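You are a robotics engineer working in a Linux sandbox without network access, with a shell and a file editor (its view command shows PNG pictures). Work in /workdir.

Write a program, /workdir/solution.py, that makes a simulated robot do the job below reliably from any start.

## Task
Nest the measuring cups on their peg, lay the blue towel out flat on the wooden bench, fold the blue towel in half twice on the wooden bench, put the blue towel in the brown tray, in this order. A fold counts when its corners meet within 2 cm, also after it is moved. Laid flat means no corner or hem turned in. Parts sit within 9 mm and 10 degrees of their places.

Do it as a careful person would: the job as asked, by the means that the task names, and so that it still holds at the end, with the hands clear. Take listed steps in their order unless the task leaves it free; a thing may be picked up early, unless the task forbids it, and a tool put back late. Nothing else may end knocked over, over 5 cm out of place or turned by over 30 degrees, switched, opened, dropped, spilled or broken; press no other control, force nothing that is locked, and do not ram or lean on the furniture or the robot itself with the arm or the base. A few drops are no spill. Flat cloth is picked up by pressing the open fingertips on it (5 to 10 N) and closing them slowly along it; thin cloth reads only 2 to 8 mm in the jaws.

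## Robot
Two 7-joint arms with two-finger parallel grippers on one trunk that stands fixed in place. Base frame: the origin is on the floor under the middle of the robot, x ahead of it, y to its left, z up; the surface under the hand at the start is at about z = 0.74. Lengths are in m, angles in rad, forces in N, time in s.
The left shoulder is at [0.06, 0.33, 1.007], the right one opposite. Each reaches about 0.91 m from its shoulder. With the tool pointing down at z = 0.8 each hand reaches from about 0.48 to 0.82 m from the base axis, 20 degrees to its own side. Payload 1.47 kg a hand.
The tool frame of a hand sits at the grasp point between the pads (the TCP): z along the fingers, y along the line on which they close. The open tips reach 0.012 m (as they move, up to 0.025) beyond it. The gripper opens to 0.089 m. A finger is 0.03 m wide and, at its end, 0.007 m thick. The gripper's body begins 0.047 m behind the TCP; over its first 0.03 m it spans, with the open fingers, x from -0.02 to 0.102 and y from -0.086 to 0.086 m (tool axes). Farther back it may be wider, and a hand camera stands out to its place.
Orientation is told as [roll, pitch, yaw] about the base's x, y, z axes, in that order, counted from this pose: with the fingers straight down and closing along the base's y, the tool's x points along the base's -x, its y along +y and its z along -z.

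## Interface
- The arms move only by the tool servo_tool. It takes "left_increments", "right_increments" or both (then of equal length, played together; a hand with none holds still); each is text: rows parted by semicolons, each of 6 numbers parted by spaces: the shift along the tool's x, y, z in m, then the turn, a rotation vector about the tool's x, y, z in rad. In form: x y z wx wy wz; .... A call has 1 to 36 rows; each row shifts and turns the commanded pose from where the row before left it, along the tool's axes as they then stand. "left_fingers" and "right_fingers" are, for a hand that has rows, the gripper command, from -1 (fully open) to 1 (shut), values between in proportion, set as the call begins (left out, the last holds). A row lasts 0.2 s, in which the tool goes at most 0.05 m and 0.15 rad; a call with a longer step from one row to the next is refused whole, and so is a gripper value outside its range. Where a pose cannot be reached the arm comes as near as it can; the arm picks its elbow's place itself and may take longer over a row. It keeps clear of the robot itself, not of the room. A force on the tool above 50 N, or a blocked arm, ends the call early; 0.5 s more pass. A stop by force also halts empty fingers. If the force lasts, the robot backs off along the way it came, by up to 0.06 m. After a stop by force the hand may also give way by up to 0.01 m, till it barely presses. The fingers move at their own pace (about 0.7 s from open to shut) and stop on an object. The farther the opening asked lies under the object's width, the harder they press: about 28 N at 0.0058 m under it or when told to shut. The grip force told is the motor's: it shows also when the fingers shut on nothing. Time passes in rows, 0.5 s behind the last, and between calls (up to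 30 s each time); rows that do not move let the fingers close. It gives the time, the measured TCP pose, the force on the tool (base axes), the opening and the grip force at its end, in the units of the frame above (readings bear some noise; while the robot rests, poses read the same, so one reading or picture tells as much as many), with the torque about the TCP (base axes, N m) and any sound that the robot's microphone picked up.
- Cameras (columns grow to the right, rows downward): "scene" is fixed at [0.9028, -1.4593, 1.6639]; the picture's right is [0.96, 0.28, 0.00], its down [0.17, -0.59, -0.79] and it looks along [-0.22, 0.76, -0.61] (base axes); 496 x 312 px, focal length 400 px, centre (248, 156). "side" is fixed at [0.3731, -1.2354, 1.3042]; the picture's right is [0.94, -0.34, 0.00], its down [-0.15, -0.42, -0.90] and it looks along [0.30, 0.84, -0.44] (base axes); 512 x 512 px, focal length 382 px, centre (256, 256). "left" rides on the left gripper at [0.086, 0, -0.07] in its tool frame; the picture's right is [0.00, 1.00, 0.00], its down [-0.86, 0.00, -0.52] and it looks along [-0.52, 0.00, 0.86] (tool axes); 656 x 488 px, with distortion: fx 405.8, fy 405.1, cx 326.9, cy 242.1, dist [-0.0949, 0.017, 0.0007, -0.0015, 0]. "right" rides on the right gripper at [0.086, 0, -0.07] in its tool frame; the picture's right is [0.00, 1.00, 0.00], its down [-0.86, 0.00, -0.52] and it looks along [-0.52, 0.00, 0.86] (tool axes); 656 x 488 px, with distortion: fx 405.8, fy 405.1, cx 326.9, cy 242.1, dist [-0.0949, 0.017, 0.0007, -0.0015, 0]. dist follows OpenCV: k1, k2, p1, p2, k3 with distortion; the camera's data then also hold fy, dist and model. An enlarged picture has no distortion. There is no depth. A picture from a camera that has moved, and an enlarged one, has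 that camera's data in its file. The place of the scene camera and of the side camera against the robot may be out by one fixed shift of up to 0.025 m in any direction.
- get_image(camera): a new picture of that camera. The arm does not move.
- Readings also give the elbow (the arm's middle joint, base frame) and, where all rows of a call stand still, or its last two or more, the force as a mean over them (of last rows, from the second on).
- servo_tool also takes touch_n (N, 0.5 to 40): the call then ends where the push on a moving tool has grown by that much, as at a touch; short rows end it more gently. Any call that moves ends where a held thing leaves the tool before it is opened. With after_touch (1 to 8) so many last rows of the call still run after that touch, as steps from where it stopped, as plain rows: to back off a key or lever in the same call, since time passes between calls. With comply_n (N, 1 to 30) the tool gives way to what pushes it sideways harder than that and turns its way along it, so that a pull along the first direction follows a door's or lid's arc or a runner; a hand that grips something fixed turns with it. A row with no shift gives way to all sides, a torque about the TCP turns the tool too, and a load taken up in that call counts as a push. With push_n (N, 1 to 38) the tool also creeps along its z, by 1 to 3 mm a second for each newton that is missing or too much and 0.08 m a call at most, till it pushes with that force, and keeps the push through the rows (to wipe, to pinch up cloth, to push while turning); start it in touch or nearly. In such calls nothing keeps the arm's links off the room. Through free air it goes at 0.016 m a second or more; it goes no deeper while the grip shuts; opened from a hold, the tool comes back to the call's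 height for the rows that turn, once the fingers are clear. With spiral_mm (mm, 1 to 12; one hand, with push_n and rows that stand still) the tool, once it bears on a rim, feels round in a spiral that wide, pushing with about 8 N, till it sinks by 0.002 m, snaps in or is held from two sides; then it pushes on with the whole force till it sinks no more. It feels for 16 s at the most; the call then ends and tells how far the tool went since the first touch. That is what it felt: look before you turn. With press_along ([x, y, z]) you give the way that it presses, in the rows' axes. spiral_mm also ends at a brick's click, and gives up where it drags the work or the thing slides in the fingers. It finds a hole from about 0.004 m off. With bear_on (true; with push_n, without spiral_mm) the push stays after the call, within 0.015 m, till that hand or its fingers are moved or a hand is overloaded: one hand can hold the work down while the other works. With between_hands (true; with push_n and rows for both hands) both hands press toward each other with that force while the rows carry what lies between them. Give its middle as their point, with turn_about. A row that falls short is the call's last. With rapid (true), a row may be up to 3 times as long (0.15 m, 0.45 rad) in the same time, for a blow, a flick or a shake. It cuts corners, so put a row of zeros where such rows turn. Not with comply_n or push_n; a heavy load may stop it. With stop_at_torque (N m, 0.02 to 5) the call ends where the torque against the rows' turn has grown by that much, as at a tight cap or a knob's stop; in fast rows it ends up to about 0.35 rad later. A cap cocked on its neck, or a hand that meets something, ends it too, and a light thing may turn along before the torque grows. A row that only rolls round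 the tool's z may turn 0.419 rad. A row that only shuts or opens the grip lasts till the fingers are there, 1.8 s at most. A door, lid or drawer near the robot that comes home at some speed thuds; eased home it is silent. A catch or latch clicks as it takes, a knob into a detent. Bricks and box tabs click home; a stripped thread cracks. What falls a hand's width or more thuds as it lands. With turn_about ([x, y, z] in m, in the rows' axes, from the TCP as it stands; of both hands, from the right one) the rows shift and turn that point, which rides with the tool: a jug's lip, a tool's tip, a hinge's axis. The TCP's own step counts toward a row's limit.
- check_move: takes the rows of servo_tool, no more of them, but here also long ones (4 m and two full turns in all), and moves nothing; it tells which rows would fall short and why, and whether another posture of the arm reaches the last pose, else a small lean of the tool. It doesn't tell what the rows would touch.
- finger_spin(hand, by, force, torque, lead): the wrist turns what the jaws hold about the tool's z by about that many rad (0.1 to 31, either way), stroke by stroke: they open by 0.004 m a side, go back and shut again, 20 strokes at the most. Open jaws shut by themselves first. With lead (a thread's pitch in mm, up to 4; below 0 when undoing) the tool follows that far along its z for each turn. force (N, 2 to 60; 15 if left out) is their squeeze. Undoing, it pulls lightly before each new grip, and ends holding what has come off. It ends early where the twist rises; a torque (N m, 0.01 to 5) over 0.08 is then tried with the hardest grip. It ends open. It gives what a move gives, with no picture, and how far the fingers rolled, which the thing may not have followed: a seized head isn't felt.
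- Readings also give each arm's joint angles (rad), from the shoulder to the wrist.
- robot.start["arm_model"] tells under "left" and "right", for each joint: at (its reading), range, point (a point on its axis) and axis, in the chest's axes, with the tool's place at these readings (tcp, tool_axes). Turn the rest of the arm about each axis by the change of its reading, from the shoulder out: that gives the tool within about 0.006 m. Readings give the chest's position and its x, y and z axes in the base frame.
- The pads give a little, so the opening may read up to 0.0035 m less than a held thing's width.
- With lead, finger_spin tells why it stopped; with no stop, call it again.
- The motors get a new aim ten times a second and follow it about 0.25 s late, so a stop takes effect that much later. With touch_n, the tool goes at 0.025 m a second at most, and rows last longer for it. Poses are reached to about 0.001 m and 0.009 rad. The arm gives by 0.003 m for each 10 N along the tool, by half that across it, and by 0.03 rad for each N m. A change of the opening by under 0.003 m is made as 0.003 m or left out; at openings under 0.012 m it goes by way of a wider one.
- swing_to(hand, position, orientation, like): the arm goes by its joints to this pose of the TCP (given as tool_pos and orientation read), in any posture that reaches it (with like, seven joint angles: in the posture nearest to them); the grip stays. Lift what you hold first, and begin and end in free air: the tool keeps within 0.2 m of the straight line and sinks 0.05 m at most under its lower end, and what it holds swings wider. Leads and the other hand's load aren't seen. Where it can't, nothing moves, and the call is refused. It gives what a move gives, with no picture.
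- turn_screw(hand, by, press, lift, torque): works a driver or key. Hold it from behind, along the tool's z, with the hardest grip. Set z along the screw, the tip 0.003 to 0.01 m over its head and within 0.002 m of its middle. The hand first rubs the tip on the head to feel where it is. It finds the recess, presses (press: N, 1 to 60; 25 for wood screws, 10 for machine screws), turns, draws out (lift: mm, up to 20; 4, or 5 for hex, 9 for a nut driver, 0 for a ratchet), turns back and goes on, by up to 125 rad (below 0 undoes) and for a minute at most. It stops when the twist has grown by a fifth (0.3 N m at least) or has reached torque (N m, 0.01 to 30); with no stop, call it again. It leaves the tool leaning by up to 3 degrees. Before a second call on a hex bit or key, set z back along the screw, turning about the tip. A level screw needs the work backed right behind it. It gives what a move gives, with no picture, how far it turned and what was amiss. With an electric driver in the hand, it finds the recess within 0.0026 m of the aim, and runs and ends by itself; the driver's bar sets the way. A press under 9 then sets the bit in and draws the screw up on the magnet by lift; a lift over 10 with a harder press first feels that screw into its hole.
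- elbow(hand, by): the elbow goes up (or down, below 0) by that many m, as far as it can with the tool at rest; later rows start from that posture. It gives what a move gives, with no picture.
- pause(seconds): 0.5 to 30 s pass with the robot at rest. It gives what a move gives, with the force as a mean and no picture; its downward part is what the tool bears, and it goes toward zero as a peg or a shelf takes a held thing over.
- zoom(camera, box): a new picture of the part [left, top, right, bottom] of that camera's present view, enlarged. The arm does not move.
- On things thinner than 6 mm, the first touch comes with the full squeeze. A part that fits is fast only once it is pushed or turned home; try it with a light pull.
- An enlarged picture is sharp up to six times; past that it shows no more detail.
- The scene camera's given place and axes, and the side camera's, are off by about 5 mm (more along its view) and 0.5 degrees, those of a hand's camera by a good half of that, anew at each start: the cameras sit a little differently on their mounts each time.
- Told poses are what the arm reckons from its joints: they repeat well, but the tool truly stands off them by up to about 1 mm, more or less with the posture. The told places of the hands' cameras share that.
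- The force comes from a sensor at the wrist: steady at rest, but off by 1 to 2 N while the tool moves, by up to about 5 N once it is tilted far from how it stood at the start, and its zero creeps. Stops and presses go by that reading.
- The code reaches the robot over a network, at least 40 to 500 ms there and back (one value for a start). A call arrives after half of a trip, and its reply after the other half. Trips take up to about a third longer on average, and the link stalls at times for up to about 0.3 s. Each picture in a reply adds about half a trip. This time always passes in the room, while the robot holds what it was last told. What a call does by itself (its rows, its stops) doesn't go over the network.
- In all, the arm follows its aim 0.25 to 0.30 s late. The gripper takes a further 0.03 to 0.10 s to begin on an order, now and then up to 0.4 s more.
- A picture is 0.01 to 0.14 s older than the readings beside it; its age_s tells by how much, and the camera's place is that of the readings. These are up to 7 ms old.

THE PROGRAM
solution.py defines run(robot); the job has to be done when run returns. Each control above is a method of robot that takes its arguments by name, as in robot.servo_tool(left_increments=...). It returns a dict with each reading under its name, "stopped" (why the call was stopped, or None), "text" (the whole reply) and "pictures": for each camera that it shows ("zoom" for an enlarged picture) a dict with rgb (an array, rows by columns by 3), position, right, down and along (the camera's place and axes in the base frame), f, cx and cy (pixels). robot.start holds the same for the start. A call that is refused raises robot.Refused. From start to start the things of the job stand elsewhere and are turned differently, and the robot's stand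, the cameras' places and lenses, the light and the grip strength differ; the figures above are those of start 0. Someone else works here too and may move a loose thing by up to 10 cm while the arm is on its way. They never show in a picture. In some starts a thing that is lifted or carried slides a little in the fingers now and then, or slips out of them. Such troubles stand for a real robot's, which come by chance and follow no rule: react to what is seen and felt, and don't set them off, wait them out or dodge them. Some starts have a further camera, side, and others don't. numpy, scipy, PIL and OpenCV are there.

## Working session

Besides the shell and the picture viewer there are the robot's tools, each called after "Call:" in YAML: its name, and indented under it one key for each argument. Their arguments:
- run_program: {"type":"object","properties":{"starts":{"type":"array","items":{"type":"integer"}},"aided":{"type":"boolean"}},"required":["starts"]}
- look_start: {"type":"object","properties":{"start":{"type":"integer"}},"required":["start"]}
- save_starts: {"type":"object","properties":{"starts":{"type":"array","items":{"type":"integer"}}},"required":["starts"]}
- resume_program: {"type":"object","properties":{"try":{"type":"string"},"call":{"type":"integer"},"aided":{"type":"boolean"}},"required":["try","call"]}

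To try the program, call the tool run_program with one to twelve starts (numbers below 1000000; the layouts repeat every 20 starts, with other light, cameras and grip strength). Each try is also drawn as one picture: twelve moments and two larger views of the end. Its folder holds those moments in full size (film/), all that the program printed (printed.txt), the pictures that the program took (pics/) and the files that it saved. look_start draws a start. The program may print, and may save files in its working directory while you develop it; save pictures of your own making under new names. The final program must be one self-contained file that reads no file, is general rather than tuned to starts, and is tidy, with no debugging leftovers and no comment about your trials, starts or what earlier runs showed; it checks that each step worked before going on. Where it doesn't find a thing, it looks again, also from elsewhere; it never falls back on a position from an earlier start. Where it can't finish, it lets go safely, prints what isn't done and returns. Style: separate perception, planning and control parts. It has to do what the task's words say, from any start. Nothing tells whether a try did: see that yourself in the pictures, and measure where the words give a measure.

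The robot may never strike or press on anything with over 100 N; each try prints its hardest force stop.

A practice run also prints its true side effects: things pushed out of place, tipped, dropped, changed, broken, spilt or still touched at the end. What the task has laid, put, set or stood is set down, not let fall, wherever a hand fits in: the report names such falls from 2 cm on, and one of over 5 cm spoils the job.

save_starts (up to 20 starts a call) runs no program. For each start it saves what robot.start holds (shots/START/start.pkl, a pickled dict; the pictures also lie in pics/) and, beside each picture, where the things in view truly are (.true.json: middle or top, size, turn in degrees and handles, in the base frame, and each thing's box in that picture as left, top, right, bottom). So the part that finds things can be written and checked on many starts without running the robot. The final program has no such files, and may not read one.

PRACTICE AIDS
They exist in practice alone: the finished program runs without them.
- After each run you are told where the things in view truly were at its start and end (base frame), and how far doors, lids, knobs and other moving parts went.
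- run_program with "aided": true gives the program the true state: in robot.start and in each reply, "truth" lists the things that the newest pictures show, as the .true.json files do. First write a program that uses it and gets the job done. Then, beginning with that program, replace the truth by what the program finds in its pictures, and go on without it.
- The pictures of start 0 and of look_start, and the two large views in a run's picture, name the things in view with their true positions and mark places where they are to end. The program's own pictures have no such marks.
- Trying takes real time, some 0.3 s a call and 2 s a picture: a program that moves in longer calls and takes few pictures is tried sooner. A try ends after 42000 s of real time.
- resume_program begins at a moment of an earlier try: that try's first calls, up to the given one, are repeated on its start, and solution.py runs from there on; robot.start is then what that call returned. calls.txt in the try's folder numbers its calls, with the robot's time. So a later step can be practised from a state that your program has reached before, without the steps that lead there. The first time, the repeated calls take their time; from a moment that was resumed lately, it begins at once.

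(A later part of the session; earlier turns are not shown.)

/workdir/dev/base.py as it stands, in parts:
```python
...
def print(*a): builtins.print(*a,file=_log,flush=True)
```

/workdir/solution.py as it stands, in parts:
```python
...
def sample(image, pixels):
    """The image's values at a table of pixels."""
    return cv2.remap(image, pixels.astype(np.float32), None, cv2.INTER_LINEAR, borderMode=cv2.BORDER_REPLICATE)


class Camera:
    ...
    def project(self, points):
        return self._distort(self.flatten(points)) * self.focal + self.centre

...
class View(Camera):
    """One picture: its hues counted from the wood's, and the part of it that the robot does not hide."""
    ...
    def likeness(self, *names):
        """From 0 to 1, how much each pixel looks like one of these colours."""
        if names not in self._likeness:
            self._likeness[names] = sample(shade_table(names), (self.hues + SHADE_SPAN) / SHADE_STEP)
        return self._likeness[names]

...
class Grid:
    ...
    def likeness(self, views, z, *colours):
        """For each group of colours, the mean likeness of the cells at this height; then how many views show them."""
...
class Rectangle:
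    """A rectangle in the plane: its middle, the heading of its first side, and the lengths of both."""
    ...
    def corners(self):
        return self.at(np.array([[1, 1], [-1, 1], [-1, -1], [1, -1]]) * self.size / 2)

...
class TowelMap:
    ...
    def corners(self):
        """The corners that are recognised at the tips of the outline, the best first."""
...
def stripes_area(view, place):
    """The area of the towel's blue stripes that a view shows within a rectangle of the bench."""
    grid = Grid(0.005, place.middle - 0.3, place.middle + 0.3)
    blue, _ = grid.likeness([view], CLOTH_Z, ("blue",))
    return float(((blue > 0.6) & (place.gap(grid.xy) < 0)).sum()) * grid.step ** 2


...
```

View /workdir/tmp/a.png

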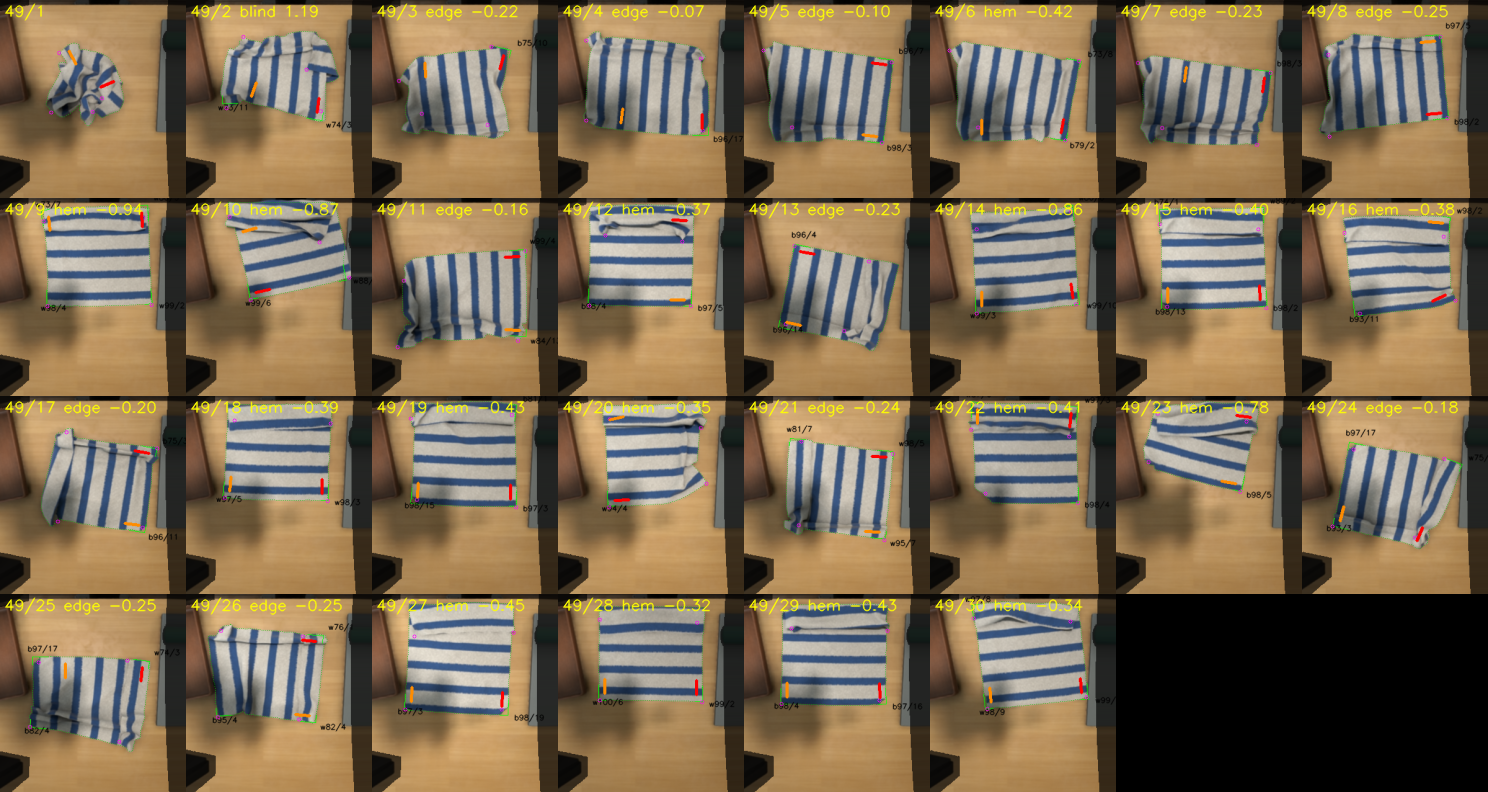

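```bash
cd /workdir && awk '/^LOOK 8 /,/^LOOK 9 /' runs/039_start49/log.txt | cut -c1-330; grep -n "SCENE" runs/039_start49/log.txt
```

```text
LOOK 8 call 292 t=624 held [] area 0.727 open 0.71 [('0.98', 'blue gap2 true#1 err [-0.  3.] z0.754'), ('0.97', 'blue gap5 true#2 err [-7.  2.] z0.741')] [[0.641, -0.27, 0.741], [0.581, 0.111, 0.754], [0.318, 0.088, 0.741], [0.376, -0.273, 0.741]]
ACTION hem -0.94 best -0.94 ['(0.57 0.07) #1@46', '(0.33 0.05) #2@45'] faces [1, 1] lean [np.float64(0.0), np.float64(0.0)] took 0.1
#293 t=629.0 w=4 servo[12] right_fi=-0.04 left_fin=-0.04 l [0.565 0.068 0.875] [ 0.   -0.   -3.04] F[ 0.1 -0.1 -0.7] op0.0464/0 q[ 0.2  0.4  0.4  1.8 -0.2  1.   0.7] | r [0.334 0.046 0.874] [ 0.   -0.   -3.06] F[ 0.2  0.3 -0.2] op0.0456/0 q[ 0.5  0.1  0.5  2.2 -0.1  0.8  0.9]  
#294 t=631.2 w=2 servo[3] left_fin=-0.04 right_fi=-0.04 l [0.566 0.068 0.805] [-0.   -0.   -3.04] F[ 0.3  0.  -0.8] op0.0464/0 q[ 0.2  0.6  0.3  1.8 -0.2  0.8  0.7] | r [0.334 0.046 0.804] [ 0.   -0.   -3.06] F[ 0.   0.1 -0.2] op0.0456/0 q[ 0.5  0.3  0.4  2.2 -0.2  0.7  1. ]  
#295 t=632.7 w=3 servo[3]  l [0.566 0.067 0.771] [-0.   -0.   -3.04] F[ 0.2 -0.1 -0.9] op0.0464/0 q[ 0.2  0.6  0.3  1.8 -0.2  0.8  0.7] | r [0.334 0.046 0.771] [ 0.   -0.   -3.06] F[ 0.2  0.2 -0.2] op0.0456/0 q[ 0.5  0.4  0.4  2.3 -0.3  0.6  1. ]  
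#296 t=634.4 w=8 servo[4] push_n=8 left_fin=-0.04 right_fi=-0.04 l [0.568 0.066 0.764] [-0.    0.   -3.04] F[-1.4  0.8  8.7] op0.0467/2 q[ 0.2  0.6  0.3  1.8 -0.3  0.7  0.8] | r [0.335 0.048 0.765] [-0.    0.   -3.06] F[-0.9 -0.8  8.5] op0.0464/2 q[ 0.5  0.4  0.4  2.3 -0.3  0.6  1.1]  
#297 t=635.7 w=8 servo[1] push_n=8 left_fin=0.17 right_fi=0.17 l [0.568 0.066 0.765] [-0.    0.01 -3.03] F[-0.5  1.1  9.7] op0.0376/2 q[ 0.2  0.6  0.3  1.8 -0.3  0.7  0.8] | r [0.336 0.049 0.766] [-0.01  0.01 -3.07] F[-0.5 -0.6  8.9] op0.0372/2 q[ 0.5  0.4  0.4  2.3 -0.3  0.6  1.1]  
#298 t=636.9 w=9 servo[1] push_n=8 left_fin=0.37 right_fi=0.37 l [0.569 0.067 0.766] [ 0.    0.01 -3.03] F[0.9 1.3 8.5] op0.0285/2 q[ 0.2  0.6  0.3  1.8 -0.3  0.7  0.8] | r [0.335 0.05  0.767] [-0.01  0.01 -3.07] F[-0.5  1.5  9.1] op0.0281/2 q[ 0.5  0.4  0.4  2.3 -0.3  0.6  1.1]  
#299 t=638.2 w=8 servo[1] push_n=8 left_fin=0.57 right_fi=0.57 l [0.569 0.067 0.766] [ 0.    0.01 -3.03] F[-0.7  1.4  8.4] op0.0186/2 q[ 0.2  0.6  0.3  1.8 -0.3  0.7  0.8] | r [0.335 0.05  0.768] [-0.    0.02 -3.06] F[0.2 2.1 7.6] op0.0186/2 q[ 0.5  0.4  0.4  2.3 -0.3  0.6  1.1]  
#300 t=644.1 w=37 servo[1] push_n=8 left_fin=0.73 right_fi=0.73 l [0.568 0.066 0.766] [ 0.    0.   -3.03] F[-1.   0.2  7.8] op0.0106/0 q[ 0.2  0.6  0.3  1.8 -0.3  0.7  0.8] | r [0.335 0.049 0.767] [-0.    0.01 -3.07] F[0.8 1.  7.7] op0.0099/2 q[ 0.5  0.4  0.4  2.3 -0.3  0.6  1.1]  
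#301 t=650.4 w=55 servo[3] push_n=3 left_fin=1.0 right_fi=1.0 l [0.567 0.066 0.766] [ 0.    0.01 -3.03] F[-0.7  0.4  3.9] op0.0027/5 q[ 0.2  0.6  0.3  1.8 -0.3  0.7  0.8] | r [0.335 0.047 0.767] [-0.    0.01 -3.07] F[ 0.6 -0.2  3.1] op0.0027/8 q[ 0.5  0.4  0.4  2.3 -0.3  0.6  1.1]  
#302 t=651.4 w=9 servo[1]  l [0.566 0.067 0.775] [-0.    0.   -3.03] F[-0.1  0.1 -1.1] op0.0023/4 q[ 0.2  0.6  0.3  1.8 -0.2  0.8  0.8] | r [0.334 0.045 0.777] [-0.    0.   -3.07] F[ 0.5 -0.1 -0.6] op0.0027/7 q[ 0.5  0.3  0.4  2.3 -0.2  0.6  1. ]  
  PINCH {'left': 0.0023, 'right': 0.0027} [4.4, 7.4]
#303 t=655.7 w=32 servo[17]  l [0.543 0.062 1.284] [ 0.26 -0.14 -1.59] F[ 0.9  0.  -2. ] op0.0023/4 q[ 0.4  0.3  0.1  0.7 -0.1  1.8  2.1] | r [ 0.546 -0.174  1.287] [ 0.18  0.05 -1.57] F[ 0.2  0.4 -0.6] op0.0027/8 q[ 0.2  0.3  0.2  0.7 -0.1  1.9 -1.2]  
#304 t=658.0 w=16 servo[7] touch_n=3 l [0.543 0.095 1.286] [ 0.26 -0.14 -1.59] F[ 0.1 -0.7 -1.4] op0.0023/4 q[ 0.4  0.2  0.1  0.9 -0.   1.7  2. ] | r [ 0.547 -0.206  1.288] [ 0.18  0.05 -1.57] F[ 0.3  0.5 -0.8] op0.0027/7 q[ 0.1  0.2  0.2  0.8 -0.   1.9 -1.3]  
  SPAN 0.296 of 0.296 [ 0.1 -0.7 -1.4] [ 0.3  0.5 -0.8]
#305 get_image scene
   TOWEL open 0.09 top 1.275 [[0.522, 0.111, 0.878], [0.516, 0.101, 1.25], [0.559, -0.219, 1.245], [0.559, -0.199, 0.887]] {}
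#306 t=664.1 w=42 servo[23]  l [0.191 0.088 0.793] [-0.5   0.   -1.57] F[-0.2 -0.4 -1. ] op0.0023/4 q[ 0.6 -0.   0.3  2.7  0.5  0.9  2. ] | r [ 0.192 -0.204  0.793] [-0.5   0.   -1.57] F[ 0.2  0.1 -0.4] op0.0027/8 q[ 0.3 -0.3  0.2  2.9  0.4  1.  -1.3]  
#307 get_image scene
#308 t=667.5 w=22 servo[6]  l [0.307 0.088 0.804] [-0.5   0.   -1.57] F[-0.2 -0.5 -1.1] op0.0023/4 q[0.4 0.2 0.2 2.3 0.3 1.1 2. ] | r [ 0.306 -0.203  0.803] [-0.5   0.   -1.57] F[ 0.3  0.4 -0.4] op0.0027/8 q[ 0.2  0.   0.2  2.5  0.2  1.1 -1.3]  
#309 t=668.9 w=7 servo[1] left_fin=0.21 right_fi=0.21 l [0.307 0.088 0.804] [-0.49  0.   -1.57] F[-0.1 -0.3 -1.1] op0.0353/0 q[0.4 0.2 0.2 2.3 0.3 1.1 2. ] | r [ 0.306 -0.203  0.803] [-0.5   0.   -1.57] F[ 0.2  0.3 -0.2] op0.0350/0 q[ 0.2  0.   0.2  2.5  0.2  1.1 -1.3]  
#310 t=670.4 w=1 servo[3]  l [0.307 0.088 0.9  ] [-0.49  0.   -1.57] F[-0.2  0.1 -1. ] op0.0353/0 q[ 0.4 -0.   0.2  2.2  0.3  1.3  2. ] | r [ 0.306 -0.204  0.901] [-0.5   0.   -1.57] F[ 0.  -0.1 -0.6] op0.0350/0 q[ 0.2 -0.2  0.1  2.4  0.2  1.4 -1.3]  
#311 t=673.7 w=3 servo[12] right_fi=-1.0 left_fin=-1.0 l [0.361 0.4   1.079] [ 0.   -0.    3.14] F[-0.1 -0.3 -0.6] op0.0889/0 q[ 0.3 -0.6 -0.4  2.2 -0.2  1.5  0. ] | r [ 0.48  -0.11   1.222] [-0.    0.37 -1.58] F[ 0.1 -0.3 -0.2] op0.0889/0 q[ 0.2 -0.   0.1  1.4  0.4  1.7 -1.2]  
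#312 get_image right
LOOK 9 call 312 t=674 held [] area 0.710 open 0.7 [('0.99', 'white gap2 true#0 err [-4.  1.] z0.741'), ('0.98', 'white gap4 true#3 err [-2. -3.] z0.741'), ('0.80', 'white gap9 true#1 err [-40.  12.] z0.753'), ('0.73', 'white gap7 true#2 err [-33.  -7.] z0.743')] [[0.545, 0.131, 0.741], [0.263, 0.105, 0.753], [0.273, -0.218, 0.74
210:SCENE edge 0.213 lane -0.058 [ 0.478 -0.058] 0.0
```

View /workdir/runs/039_start49/film.png

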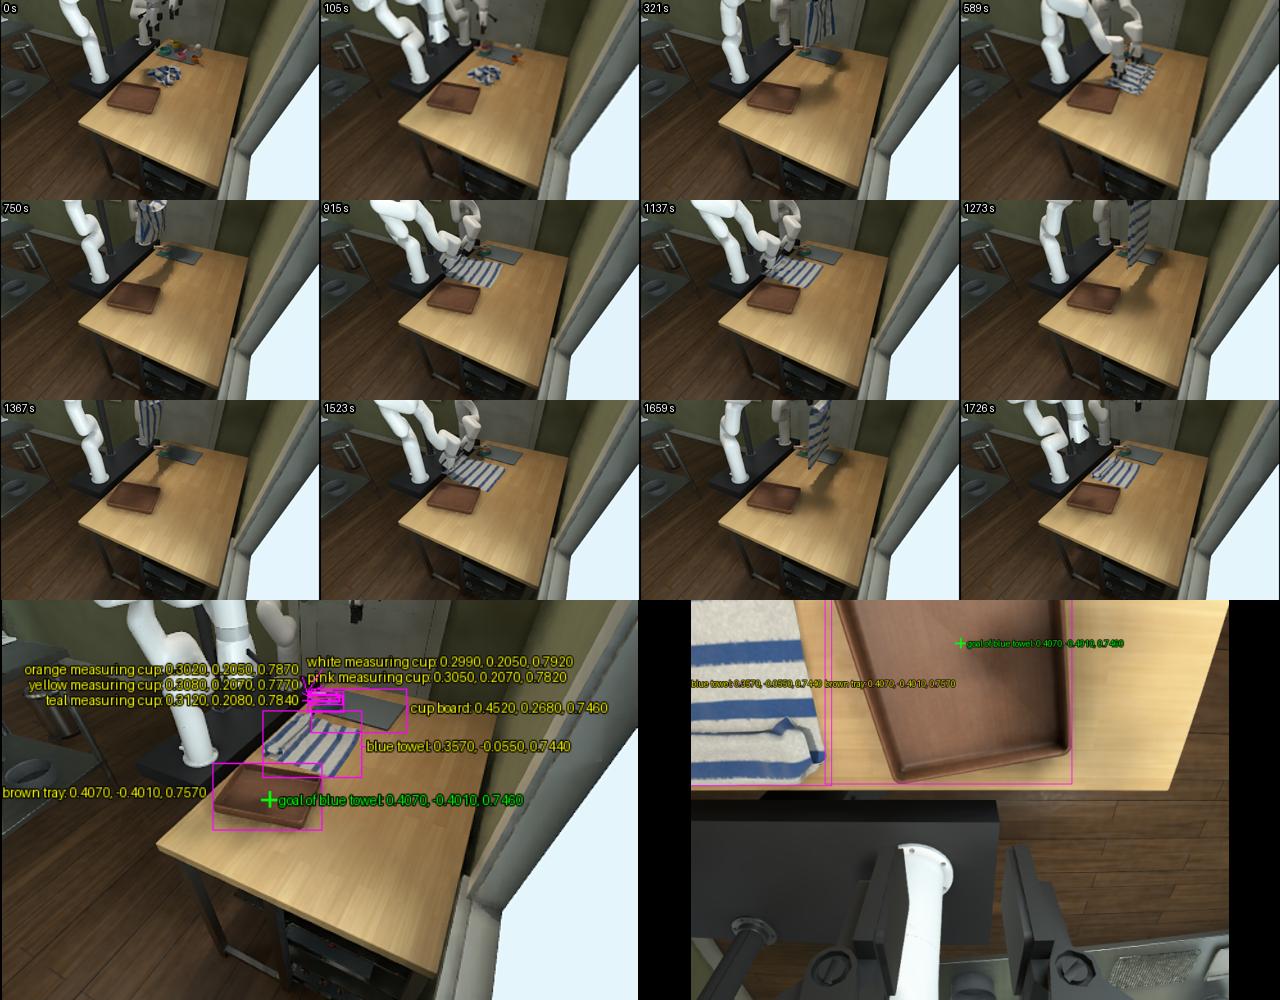

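Call:
save_starts:
  starts: [49]

```text
shots/49: start.pkl, pics/000_scene.true.json, pics/000_right.true.json, pics/000_left.true.json, pics/000_side.true.json
```

```bash
cd /workdir && cat src/20_vision.py; ls shots shots/9/pics
```

```text
# ----------------------------------------------------------------------------
# Perception: pictures and colours
# ----------------------------------------------------------------------------
# Each colour is a line in the plane of log(red / green) and log(blue / green), counted from the bench's wood.
SHADES = {
    "wood": [(-0.04, 0.12), (0.02, -0.14)],
    "grey": [(-0.30, 0.45), (-0.285, 0.41)],
    "white": [(-0.21, 0.36), (-0.12, 0.22)],
    "teal": [(-0.5, 0.39), (-2.0, 0.24)],
    "yellow": [(-0.04, -0.28), (0.16, -2.0)],
    "pink": [(0.0, 0.44), (1.2, 0.65)],
    "orange": [(0.2, 0.0), (0.3, -0.4), (0.9, -2.0)],
    "brown": [(0.0, 0.26), (0.1, 0.2), (0.16, 0.1)],
    "blue": [(-0.38, 0.62), (-0.8, 0.95)],
}
SHADE_STEP, SHADE_SPAN = 0.01, 2.0


@lru_cache(maxsize=None)
def shade_distances(name):
    """For every hue of the table, how far it lies from this colour's line."""
    steps = np.arange(-SHADE_SPAN, SHADE_SPAN, SHADE_STEP)
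    hues, line = np.dstack(np.meshgrid(steps, steps)), np.array(SHADES[name])
    distances = []
    for a, b in zip(line[:-1], line[1:]):
        share = np.clip((hues - a) @ (b - a) / ((b - a) @ (b - a)), 0, 1)
        distances.append(np.linalg.norm(hues - a - share[..., None] * (b - a), axis=-1))
    return np.min(distances, 0).astype(np.float32)


@lru_cache(maxsize=None)
def shade_table(names):
    """For every hue of the table, from 0 to 1, how much nearer it is to one of these colours than to the rest."""
    own = np.min([shade_distances(name) for name in names], 0)
    rest = np.min([shade_distances(name) for name in SHADES if name not in names], 0)
    return np.clip(0.5 + 1.0 * (rest - own) / (rest + own + 0.01), 0, 1)


def sample(image, pixels):
    """The image's values at a table of pixels."""
    return cv2.remap(image, pixels.astype(np.float32), None, cv2.INTER_LINEAR, borderMode=cv2.BORDER_REPLICATE)


class Camera:
    """A lens at a pose, whose axes are the picture's right, its down and the way it looks."""

    def __init__(self, picture, pose):
        self.pose = pose
        self.focal = np.array([picture["f"], picture.get("fy", picture["f"])])
        self.centre = np.array([picture["cx"], picture["cy"]]) - 0.5
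        self.dist = np.array(picture.get("dist", np.zeros(5)), float)
        self.size = np.array(picture["rgb"].shape[1::-1])

    def _distort(self, ideal):
        k1, k2, p1, p2, k3 = self.dist
        x, y = ideal[..., 0], ideal[..., 1]
        r2 = np.minimum(x * x + y * y, 2.0)
        gain = 1 + r2 * (k1 + r2 * (k2 + r2 * k3))
        return np.stack([x * gain + 2 * p1 * x * y + p2 * (r2 + 2 * x * x),
                         y * gain + 2 * p2 * x * y + p1 * (r2 + 2 * y * y)], -1)

    def flatten(self, points):
        """Points as an ideal camera of focal length 1 would see them."""
        local = (np.asarray(points) - self.pose.place) @ self.pose.axes
        return local[..., :2] / np.maximum(local[..., 2:], 5e-3)

    def project(self, points):
        return self._distort(self.flatten(points)) * self.focal + self.centre

    def rays(self, pixels):
        seen = (np.asarray(pixels, float) - self.centre) / self.focal
        ideal = seen.copy()
        for _ in range(6):
            ideal += seen - self._distort(ideal)
        return np.concatenate([ideal, np.ones_like(ideal[..., :1])], -1) @ self.pose.axes.T

    def on_plane(self, pixels, z):
        rays = self.rays(pixels)
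        return self.pose.place + rays * ((z - self.pose.place[2]) / np.minimum(rays[..., 2:], -1e-3))

    def paint(self, parts):
        """The mask of the pixels that these convex bodies cover."""
        mask = np.zeros(self.size[::-1], np.uint8)
        for part in parts:
            corners = np.clip(self.project(part), -5000, 5000).round().astype(np.int32)
            cv2.fillConvexPoly(mask, cv2.convexHull(corners), 1)
        return mask


def told_pose(picture):
    return Pose(picture["position"], np.array([picture["right"], picture["down"], picture["along"]]).T)


class View(Camera):
    """One picture: its hues counted from the wood's, and the part of it that the robot does not hide."""

    def __init__(self, picture, mount=Pose(), wood=None, hiding=()):
        self.told = told_pose(picture)
        super().__init__(picture, self.told * mount)
        self.rgb = cv2.GaussianBlur(picture["rgb"].astype(np.float32), (0, 0), 0.8)
        logs = np.log(self.rgb + 4)
        self.hues = logs[..., ::2] - logs[..., 1:2]
        self.free = np.ones(self.size[::-1], np.uint8)
        self.hide(hiding)
        self.wood = self._commonest_warm_hue() if wood is None else wood
        self.hues -= self.wood
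        self._likeness = {}

    def hide(self, parts):
        self.free &= 1 - cv2.dilate(self.paint(parts), np.ones((7, 7), np.uint8))

    def _commonest_warm_hue(self):
        lit = self.rgb[..., 1] > 0.5 * np.percentile(self.rgb[..., 1], 90)
        hues = self.hues[lit & (self.free > 0) & (self.hues[..., 0] - self.hues[..., 1] > 0.25)][::5]
        if not len(hues):
            return np.array([0.19, -0.43], np.float32)
        wood = np.median(hues, 0)
        for spread in (0.25, 0.15, 0.1):
            gaps = np.linalg.norm(hues - wood, axis=1)
            wood = np.median(hues[gaps <= max(spread, gaps.min())], 0)
        return wood

    def likeness(self, *names):
        """From 0 to 1, how much each pixel looks like one of these colours."""
        if names not in self._likeness:
            self._likeness[names] = sample(shade_table(names), (self.hues + SHADE_SPAN) / SHADE_STEP)
        return self._likeness[names]

    def shows(self, pixels):
        inside = np.all((pixels >= 2) & (pixels < self.size - 3), axis=-1)
        index = np.clip(pixels, 0, self.size - 1).astype(int)
        return inside & (self.free[index[..., 1], index[..., 0]] > 0)


# ----------------------------------------------------------------------------
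# Perception: fitting a shape to the edges in pictures
# ----------------------------------------------------------------------------
def profiles(image, pixels, normals, reach, step):
    """The image's values along short lines through the pixels, and the offsets at which they are taken."""
    offsets = np.arange(-round(reach / step), round(reach / step) + 1) * step
    return sample(image, pixels[:, None] + offsets[:, None] * normals[:, None]), offsets


def peaks(strength, offsets):
    """Where each row of strength is greatest, between the samples, and how great it is there."""
    rows = np.arange(len(strength))
    best = np.clip(strength.argmax(1), 1, len(offsets) - 2)
    before, at, after = (strength[rows, best + k] for k in (-1, 0, 1))
    part = np.clip(0.5 * (before - after) / np.minimum(before - 2 * at + after, -1e-9), -1, 1)
    return offsets[best] + part * (offsets[1] - offsets[0]), at


def normals_of(camera, points, tangents):
    along = camera.project(points + 1e-4 * tangents) - camera.project(points)
    return np.c_[along[:, 1], -along[:, 0]] / np.maximum(np.linalg.norm(along, axis=1, keepdims=True), 1e-12)


class Sighting:
    """Points of a thing, in its own frame, and the edges at which a camera sees them."""

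    def __init__(self, camera, points, pixels, normals, weights):
        self.camera, self.points, self.pixels, self.normals, self.weights = camera, points, pixels, normals, weights

    def misses(self, pose):
        return ((self.camera.project(pose.apply(self.points)) - self.pixels) * self.normals).sum(1)


def least_misses(misses, weights, tolerance, values, slack):
    """The values, kept within slack of zero, that make the misses least; misses far past the tolerance count little."""
    for _ in range(3):
        miss = misses(values)
        slopes = np.array([misses(values + step) - miss for step in 1e-6 * np.eye(len(values))]).T / 1e-6
        pull = weights / (tolerance ** 2 + miss ** 2)
        values = values - np.linalg.solve((slopes.T * pull) @ slopes + np.diag(slack ** -2.0),
                                          slopes.T @ (pull * miss) + values / slack ** 2)
    return values


def adjust(pose, sightings, tolerance, anchor, slack):
    """Moves a pose so that its points fall on the edges seen, while it keeps within slack of the anchor."""
    def misses(values):
        moved = anchor.moved(values[:3], values[3:])
        return np.concatenate([sighting.misses(moved) for sighting in sightings])

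    values = least_misses(misses, np.concatenate([sighting.weights for sighting in sightings]), tolerance,
                          pose.offset_from(anchor), slack)
    return anchor.moved(values[:3], values[3:])


def finger_edges():
    """Points and tangents of the straight outlines of the open fingers; the finger lies to the tangent's left."""
    pad = FULL_OPENING / 2
    lines = [((0.0128, pad + 0.0035, 0.0132), (0.0128, pad + 0.008, 0.0132), 4),
             ((-0.011, pad, 0.0113), (0.011, pad, 0.0113), 12),
             ((-0.0149, pad, -0.019), (-0.0149, pad, 0.007), 14),
             ((0.0128, pad + 0.0089, 0.011), (0.0128, pad + 0.0089, -0.003), 8),
             ((0.0128, pad + 0.01, -0.009), (0.0128, pad + 0.01, -0.025), 8)]
    points = np.concatenate([np.linspace(start, end, count) for start, end, count in lines])
    tangents = np.concatenate([np.tile(unit(np.subtract(end, start)), (count, 1)) for start, end, count in lines])
    return np.r_[points, points * [1, -1, 1]], np.r_[tangents, tangents * [-1, 1, -1]]


class Mount:
    """How a hand's camera sits off its told pose, found from things of known shape in its pictures."""

    SLACK = np.array([0.003, 0.003, 0.005, 0.003, 0.003, 0.003])

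    def __init__(self, pictures, tools):
        """The pictures show the wide open fingers; tools are the hand's poses as they were taken."""
        grey = np.mean([picture["rgb"].mean(2) for picture in pictures], 0).astype(np.float32)
        grey, self.camera = cv2.GaussianBlur(grey, (0, 0), 0.8), Camera(pictures[0], Pose())
        points, tangents = finger_edges()
        points = np.mean([(told_pose(picture).inverse() * tool).apply(points) for picture, tool in zip(pictures, tools)], 0)
        self.error = Pose()
        for reach in (30, 22, 12, 6, 3, 2):
            pixels = self.camera.project(self.error.apply(points))
            normals = normals_of(self.camera, self.error.apply(points), tangents @ CAMERA.axes)
            values, offsets = profiles(grey, pixels, normals, reach, 0.5)
            offset, rise = peaks(np.gradient(values, axis=1), offsets)
            weights = 0.25 * np.clip(rise / 8, 0, 1) ** 2 * (pixels[:, 1] < self.camera.size[1] - 4)
            self.fingers = Sighting(self.camera, points, pixels + offset[:, None] * normals, normals, weights)
            self.error = adjust(self.error, [self.fingers], max(0.8, reach / 6), Pose(), self.SLACK)

    @property
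    def pose(self):
        return self.error.inverse()

    def refine(self, things, tolerance):
        """Fits the mount along with the poses of things, each given as (pose, anchor, slack, sightings)."""
        def poses(values):
            return [anchor.moved(part[:3], part[3:]) for anchor, part in zip(anchors, values.reshape(-1, 6))]

        def misses(values):
            error, *moved = poses(values)
            return np.concatenate([self.fingers.misses(error)] + [
                sighting.misses(sighting.camera.pose * error * sighting.camera.told.inverse() * pose)
                for pose, thing in zip(moved, things) for sighting in thing[3]])

        unknowns = [(self.error, Pose(), self.SLACK)] + [thing[:3] for thing in things]
        anchors = [anchor for _, anchor, _ in unknowns]
        weights = [self.fingers.weights] + [0.25 * sighting.weights for thing in things for sighting in thing[3]]
        self.error, *moved = poses(least_misses(
            misses, np.concatenate(weights), tolerance,
            np.concatenate([pose.offset_from(anchor) for pose, anchor, _ in unknowns]),
            np.concatenate([slack for _, _, slack in unknowns])))
        return moved
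shots:
0
1
10
11
12
13
14
15
16
17
18
19
2
3
4
49
5
6
7
8
9

shots/9/pics:
000_left.json
000_left.png
000_left.true.json
000_right.json
000_right.png
000_right.true.json
000_scene.json
000_scene.png
000_scene.true.json
000_side.json
000_side.png
000_side.true.json
```

```bash
cd /workdir && cat > tmp/sc49.py <<'E'
import os; os.chdir('/workdir/tmp')
exec(open('/workdir/solution.py').read())
import pickle
for s in [49]+list(range(20)):
    st=pickle.load(open(f'/workdir/shots/{s}/start.pkl','rb')); v=View(st['pictures']['scene'])
    T=json.load(open(f'/workdir/shots/{s}/pics/000_scene.true.json')); T=T if isinstance(T,list) else T.get('things',T); d={t['name']:t for t in T}
    c=d['blue towel']['centre']
    bare=v.project(np.array([[0.85,-0.2,0.74],[0.8,-0.3,0.74],[0.75,-0.1,0.74]])).round().astype(int)
    print(s,'wood',v.wood,'bench hue off',v.hues[bare[:,1],bare[:,0]].mean(0),'blue area %.4f'%stripes_area(v,Rectangle(c,0,(0.3,0.3))), list(st['pictures']), st['pictures']['scene']['position'])
    if s==49:
        im=np.hstack([st['pictures']['scene']['rgb'][:,:,::-1],np.dstack([(255*v.likeness('blue')).astype(np.uint8)]*3)])
        cv2.imwrite('/workdir/tmp/a.png',cv2.resize(im,None,fx=1.5,fy=1.5))
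E
python3 tmp/sc49.py
```

```text
49 wood [ 0.177 -0.383] bench hue off [ 0.074 -0.08 ] blue area 0.0082 ['scene', 'right', 'left', 'side'] [ 0.906 -1.079  1.515]
0 wood [ 0.2   -0.403] bench hue off [ 0.019 -0.03 ] blue area 0.0085 ['scene', 'right', 'left', 'side'] [ 0.903 -1.459  1.664]
1 wood [ 0.129 -0.341] bench hue off [ 0.027 -0.023] blue area 0.0048 ['scene', 'right', 'left', 'side'] [ 0.948 -0.9    1.686]
2 wood [ 0.154 -0.36 ] bench hue off [ 0.006 -0.019] blue area 0.0066 ['scene', 'right', 'left', 'side'] [0.704 0.573 1.876]
3 wood [ 0.188 -0.433] bench hue off [ 0.011 -0.016] blue area 0.0100 ['scene', 'right', 'left', 'side'] [0.838 0.618 1.826]
4 wood [ 0.162 -0.44 ] bench hue off [ 0.036 -0.047] blue area 0.0064 ['scene', 'right', 'left', 'side'] [ 0.895 -0.912  1.725]
5 wood [ 0.023 -0.362] bench hue off [ 0.179 -0.059] blue area 0.0028 ['scene', 'right', 'left', 'side'] [0.505 0.663 1.874]
6 wood [ 0.171 -0.356] bench hue off [ 0.044 -0.045] blue area 0.0050 ['scene', 'right', 'left', 'side'] [ 0.849 -0.712  1.87 ]
7 wood [ 0.183 -0.371] bench hue off [ 0.005 -0.003] blue area 0.0052 ['scene', 'right', 'left', 'side'] [ 0.936 -0.733  1.853]
8 wood [ 0.171 -0.391] bench hue off [ 0.014 -0.026] blue area 0.0059 ['scene', 'right', 'left', 'side'] [0.913 0.913 1.524]
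9 wood [ 0.194 -0.419] bench hue off [ 0.02  -0.034] blue area 0.0139 ['scene', 'right', 'left', 'side'] [ 0.556 -1.469  1.65 ]
10 wood [ 0.16  -0.351] bench hue off [0.022 0.009] blue area 0.0050 ['scene', 'right', 'left', 'side'] [ 0.893 -0.896  1.745]
11 wood [ 0.155 -0.368] bench hue off [ 0.01  -0.034] blue area 0.0071 ['scene', 'right', 'left', 'side'] [0.828 0.719 1.788]
12 wood [ 0.15  -0.345] bench hue off [ 0.027 -0.031] blue area 0.0061 ['scene', 'right', 'left', 'side'] [ 0.674 -0.936  1.758]
13 wood [ 0.18  -0.335] bench hue off [ 0.014 -0.009] blue area 0.0050 ['scene', 'right', 'left', 'side'] [ 0.974 -0.71   1.85 ]
14 wood [ 0.147 -0.373] bench hue off [-0.001  0.003] blue area 0.0053 ['scene', 'right', 'left', 'side'] [ 0.722 -0.668  1.868]
15 wood [ 0.154 -0.402] bench hue off [ 0.013 -0.024] blue area 0.0103 ['scene', 'right', 'left', 'side'] [ 0.545 -1.056  1.497]
16 wood [ 0.194 -0.417] bench hue off [ 0.005 -0.013] blue area 0.0063 ['scene', 'right', 'left', 'side'] [0.799 0.87  1.535]
17 wood [ 0.182 -0.428] bench hue off [ 0.019 -0.023] blue area 0.0119 ['scene', 'right', 'left', 'side'] [ 0.024 -0.985  1.498]
18 wood [ 0.196 -0.424] bench hue off [ 0.    -0.013] blue area 0.0071 ['scene', 'right', 'left', 'side'] [0.67  0.794 1.69 ]
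19 wood [ 0.158 -0.345] bench hue off [0.012 0.009] blue area 0.0052 ['scene', 'right', 'left', 'side'] [ 1.006 -0.724  1.818]
```

View /workdir/tmp/a.png

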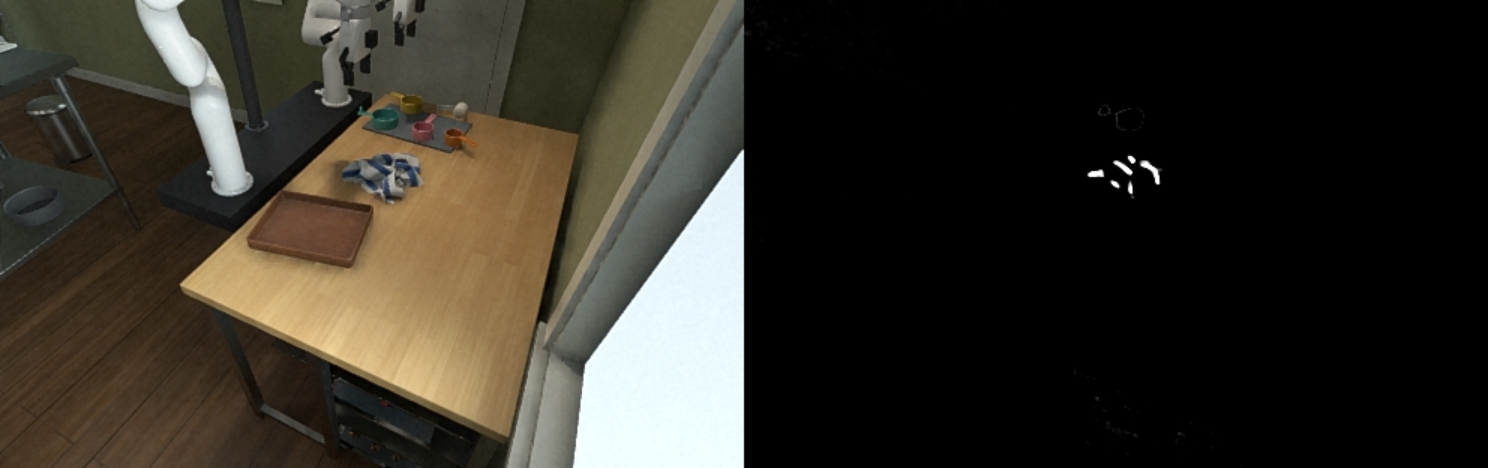

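```bash
cd /workdir && cat > tmp/sc49b.py <<'E'
import os; os.chdir('/workdir/tmp')
exec(open('/workdir/solution.py').read())
import pickle
st=pickle.load(open(f'/workdir/shots/49/start.pkl','rb')); p=dict(st['pictures']['scene'])
film=cv2.imread('/workdir/runs/039_start49/film.png'); out=[]
for (r,c) in ((1,1),(1,2),(2,1)):
    im=cv2.resize(film[200*r:200*r+200,320*c:320*c+320],(496,312),interpolation=cv2.INTER_CUBIC); p['rgb']=im[:,:,::-1].copy()
    v=View(p); far=Rectangle((0.213+0.36,-0.058),0,(0.28,0.4)); print(v.wood,stripes_area(v,far))
    px=v.project(np.array([[x,-0.058,0.742] for x in np.arange(0.3,0.62,0.005)])); print(np.round(sample(v.hues,px[None])[0].T,2))
    cs=v.project(np.c_[far.corners(),np.full(4,0.742)]).astype(np.int32); im=im.copy(); cv2.polylines(im,[cs],True,(0,0,255),1)
    out.append(cv2.resize(im[60:200,150:370],None,fx=2.2,fy=2.2))
cv2.imwrite('/workdir/tmp/a.png',np.hstack(out))
E
python3 tmp/sc49b.py
```

```text
[ 0.16 -0.37] 0.0076500000000000005
[[-0.2  -0.28 -0.36 -0.38 -0.3  -0.22 -0.17 -0.14 -0.14 -0.14 -0.14 -0.14 -0.14 -0.15 -0.18 -0.24 -0.3  -0.34 -0.32 -0.25 -0.19 -0.16 -0.15 -0.14 -0.14 -0.14 -0.14 -0.14 -0.17 -0.23 -0.3  -0.35 -0.33 -0.26 -0.19 -0.15 -0.14 -0.14 -0.14 -0.14 -0.14
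  -0.15 -0.17 -0.23 -0.3  -0.35 -0.34 -0.28 -0.2  -0.16 -0.14 -0.1  -0.03  0.04  0.07  0.07  0.07  0.07  0.07  0.07  0.07  0.06  0.06  0.05]
 [ 0.4   0.52  0.63  0.65  0.55  0.43  0.34  0.31  0.3   0.3   0.3   0.29  0.3   0.32  0.38  0.48  0.57  0.62  0.59  0.49  0.39  0.33  0.3   0.29  0.3   0.3   0.3   0.31  0.37  0.46  0.57  0.63  0.59  0.49  0.38  0.31  0.3   0.3   0.3   0.3   0.3
   0.31  0.35  0.44  0.55  0.62  0.61  0.52  0.41  0.33  0.3   0.24  0.12 -0.02 -0.09 -0.1  -0.09 -0.09 -0.09 -0.1  -0.09 -0.08 -0.08 -0.07]]
[ 0.162 -0.371] 0.00585
[[-0.15 -0.17 -0.2  -0.28 -0.36 -0.43 -0.41 -0.3  -0.21 -0.16 -0.14 -0.14 -0.15 -0.15 -0.14 -0.14 -0.16 -0.2  -0.27 -0.35 -0.35 -0.3  -0.24 -0.18 -0.15 -0.14 -0.14 -0.14 -0.14 -0.14 -0.16 -0.19 -0.26 -0.33 -0.36 -0.32 -0.24 -0.18 -0.15 -0.14 -0.14
  -0.14 -0.14 -0.14 -0.15 -0.19 -0.25 -0.33 -0.3  -0.17 -0.03  0.04  0.06  0.06  0.06  0.06  0.07  0.07  0.07  0.07  0.06  0.06  0.06  0.05]
 [ 0.32  0.35  0.41  0.51  0.6   0.66  0.63  0.51  0.4   0.33  0.31  0.3   0.3   0.3   0.3   0.3   0.34  0.42  0.52  0.62  0.62  0.55  0.45  0.36  0.32  0.3   0.3   0.3   0.3   0.3   0.32  0.38  0.49  0.59  0.63  0.58  0.47  0.38  0.32  0.3   0.3
   0.3   0.3   0.3   0.32  0.39  0.49  0.59  0.57  0.4   0.16 -0.02 -0.08 -0.09 -0.09 -0.09 -0.1  -0.1  -0.1  -0.1  -0.09 -0.08 -0.08 -0.07]]
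[ 0.163 -0.373] 0.0079
[[-0.2  -0.16 -0.15 -0.14 -0.14 -0.14 -0.14 -0.15 -0.17 -0.22 -0.29 -0.34 -0.33 -0.27 -0.21 -0.17 -0.15 -0.14 -0.14 -0.14 -0.14 -0.15 -0.16 -0.2  -0.27 -0.33 -0.35 -0.3  -0.23 -0.18 -0.15 -0.15 -0.14 -0.14 -0.14 -0.14 -0.15 -0.18 -0.25 -0.33 -0.36
  -0.32 -0.24 -0.19 -0.16 -0.15 -0.14 -0.14 -0.14 -0.14 -0.16 -0.19 -0.26 -0.35 -0.38 -0.22 -0.05  0.04  0.07  0.07  0.06  0.06  0.06  0.06]
 [ 0.4   0.33  0.3   0.3   0.3   0.3   0.3   0.31  0.35  0.43  0.53  0.61  0.61  0.53  0.43  0.35  0.31  0.3   0.3   0.3   0.3   0.31  0.33  0.4   0.5   0.59  0.62  0.56  0.45  0.37  0.32  0.3   0.3   0.3   0.3   0.3   0.32  0.38  0.48  0.59  0.62
   0.57  0.46  0.37  0.32  0.3   0.3   0.3   0.3   0.3   0.32  0.37  0.48  0.61  0.66  0.51  0.24  0.   -0.11 -0.1  -0.09 -0.08 -0.08 -0.07]]
```

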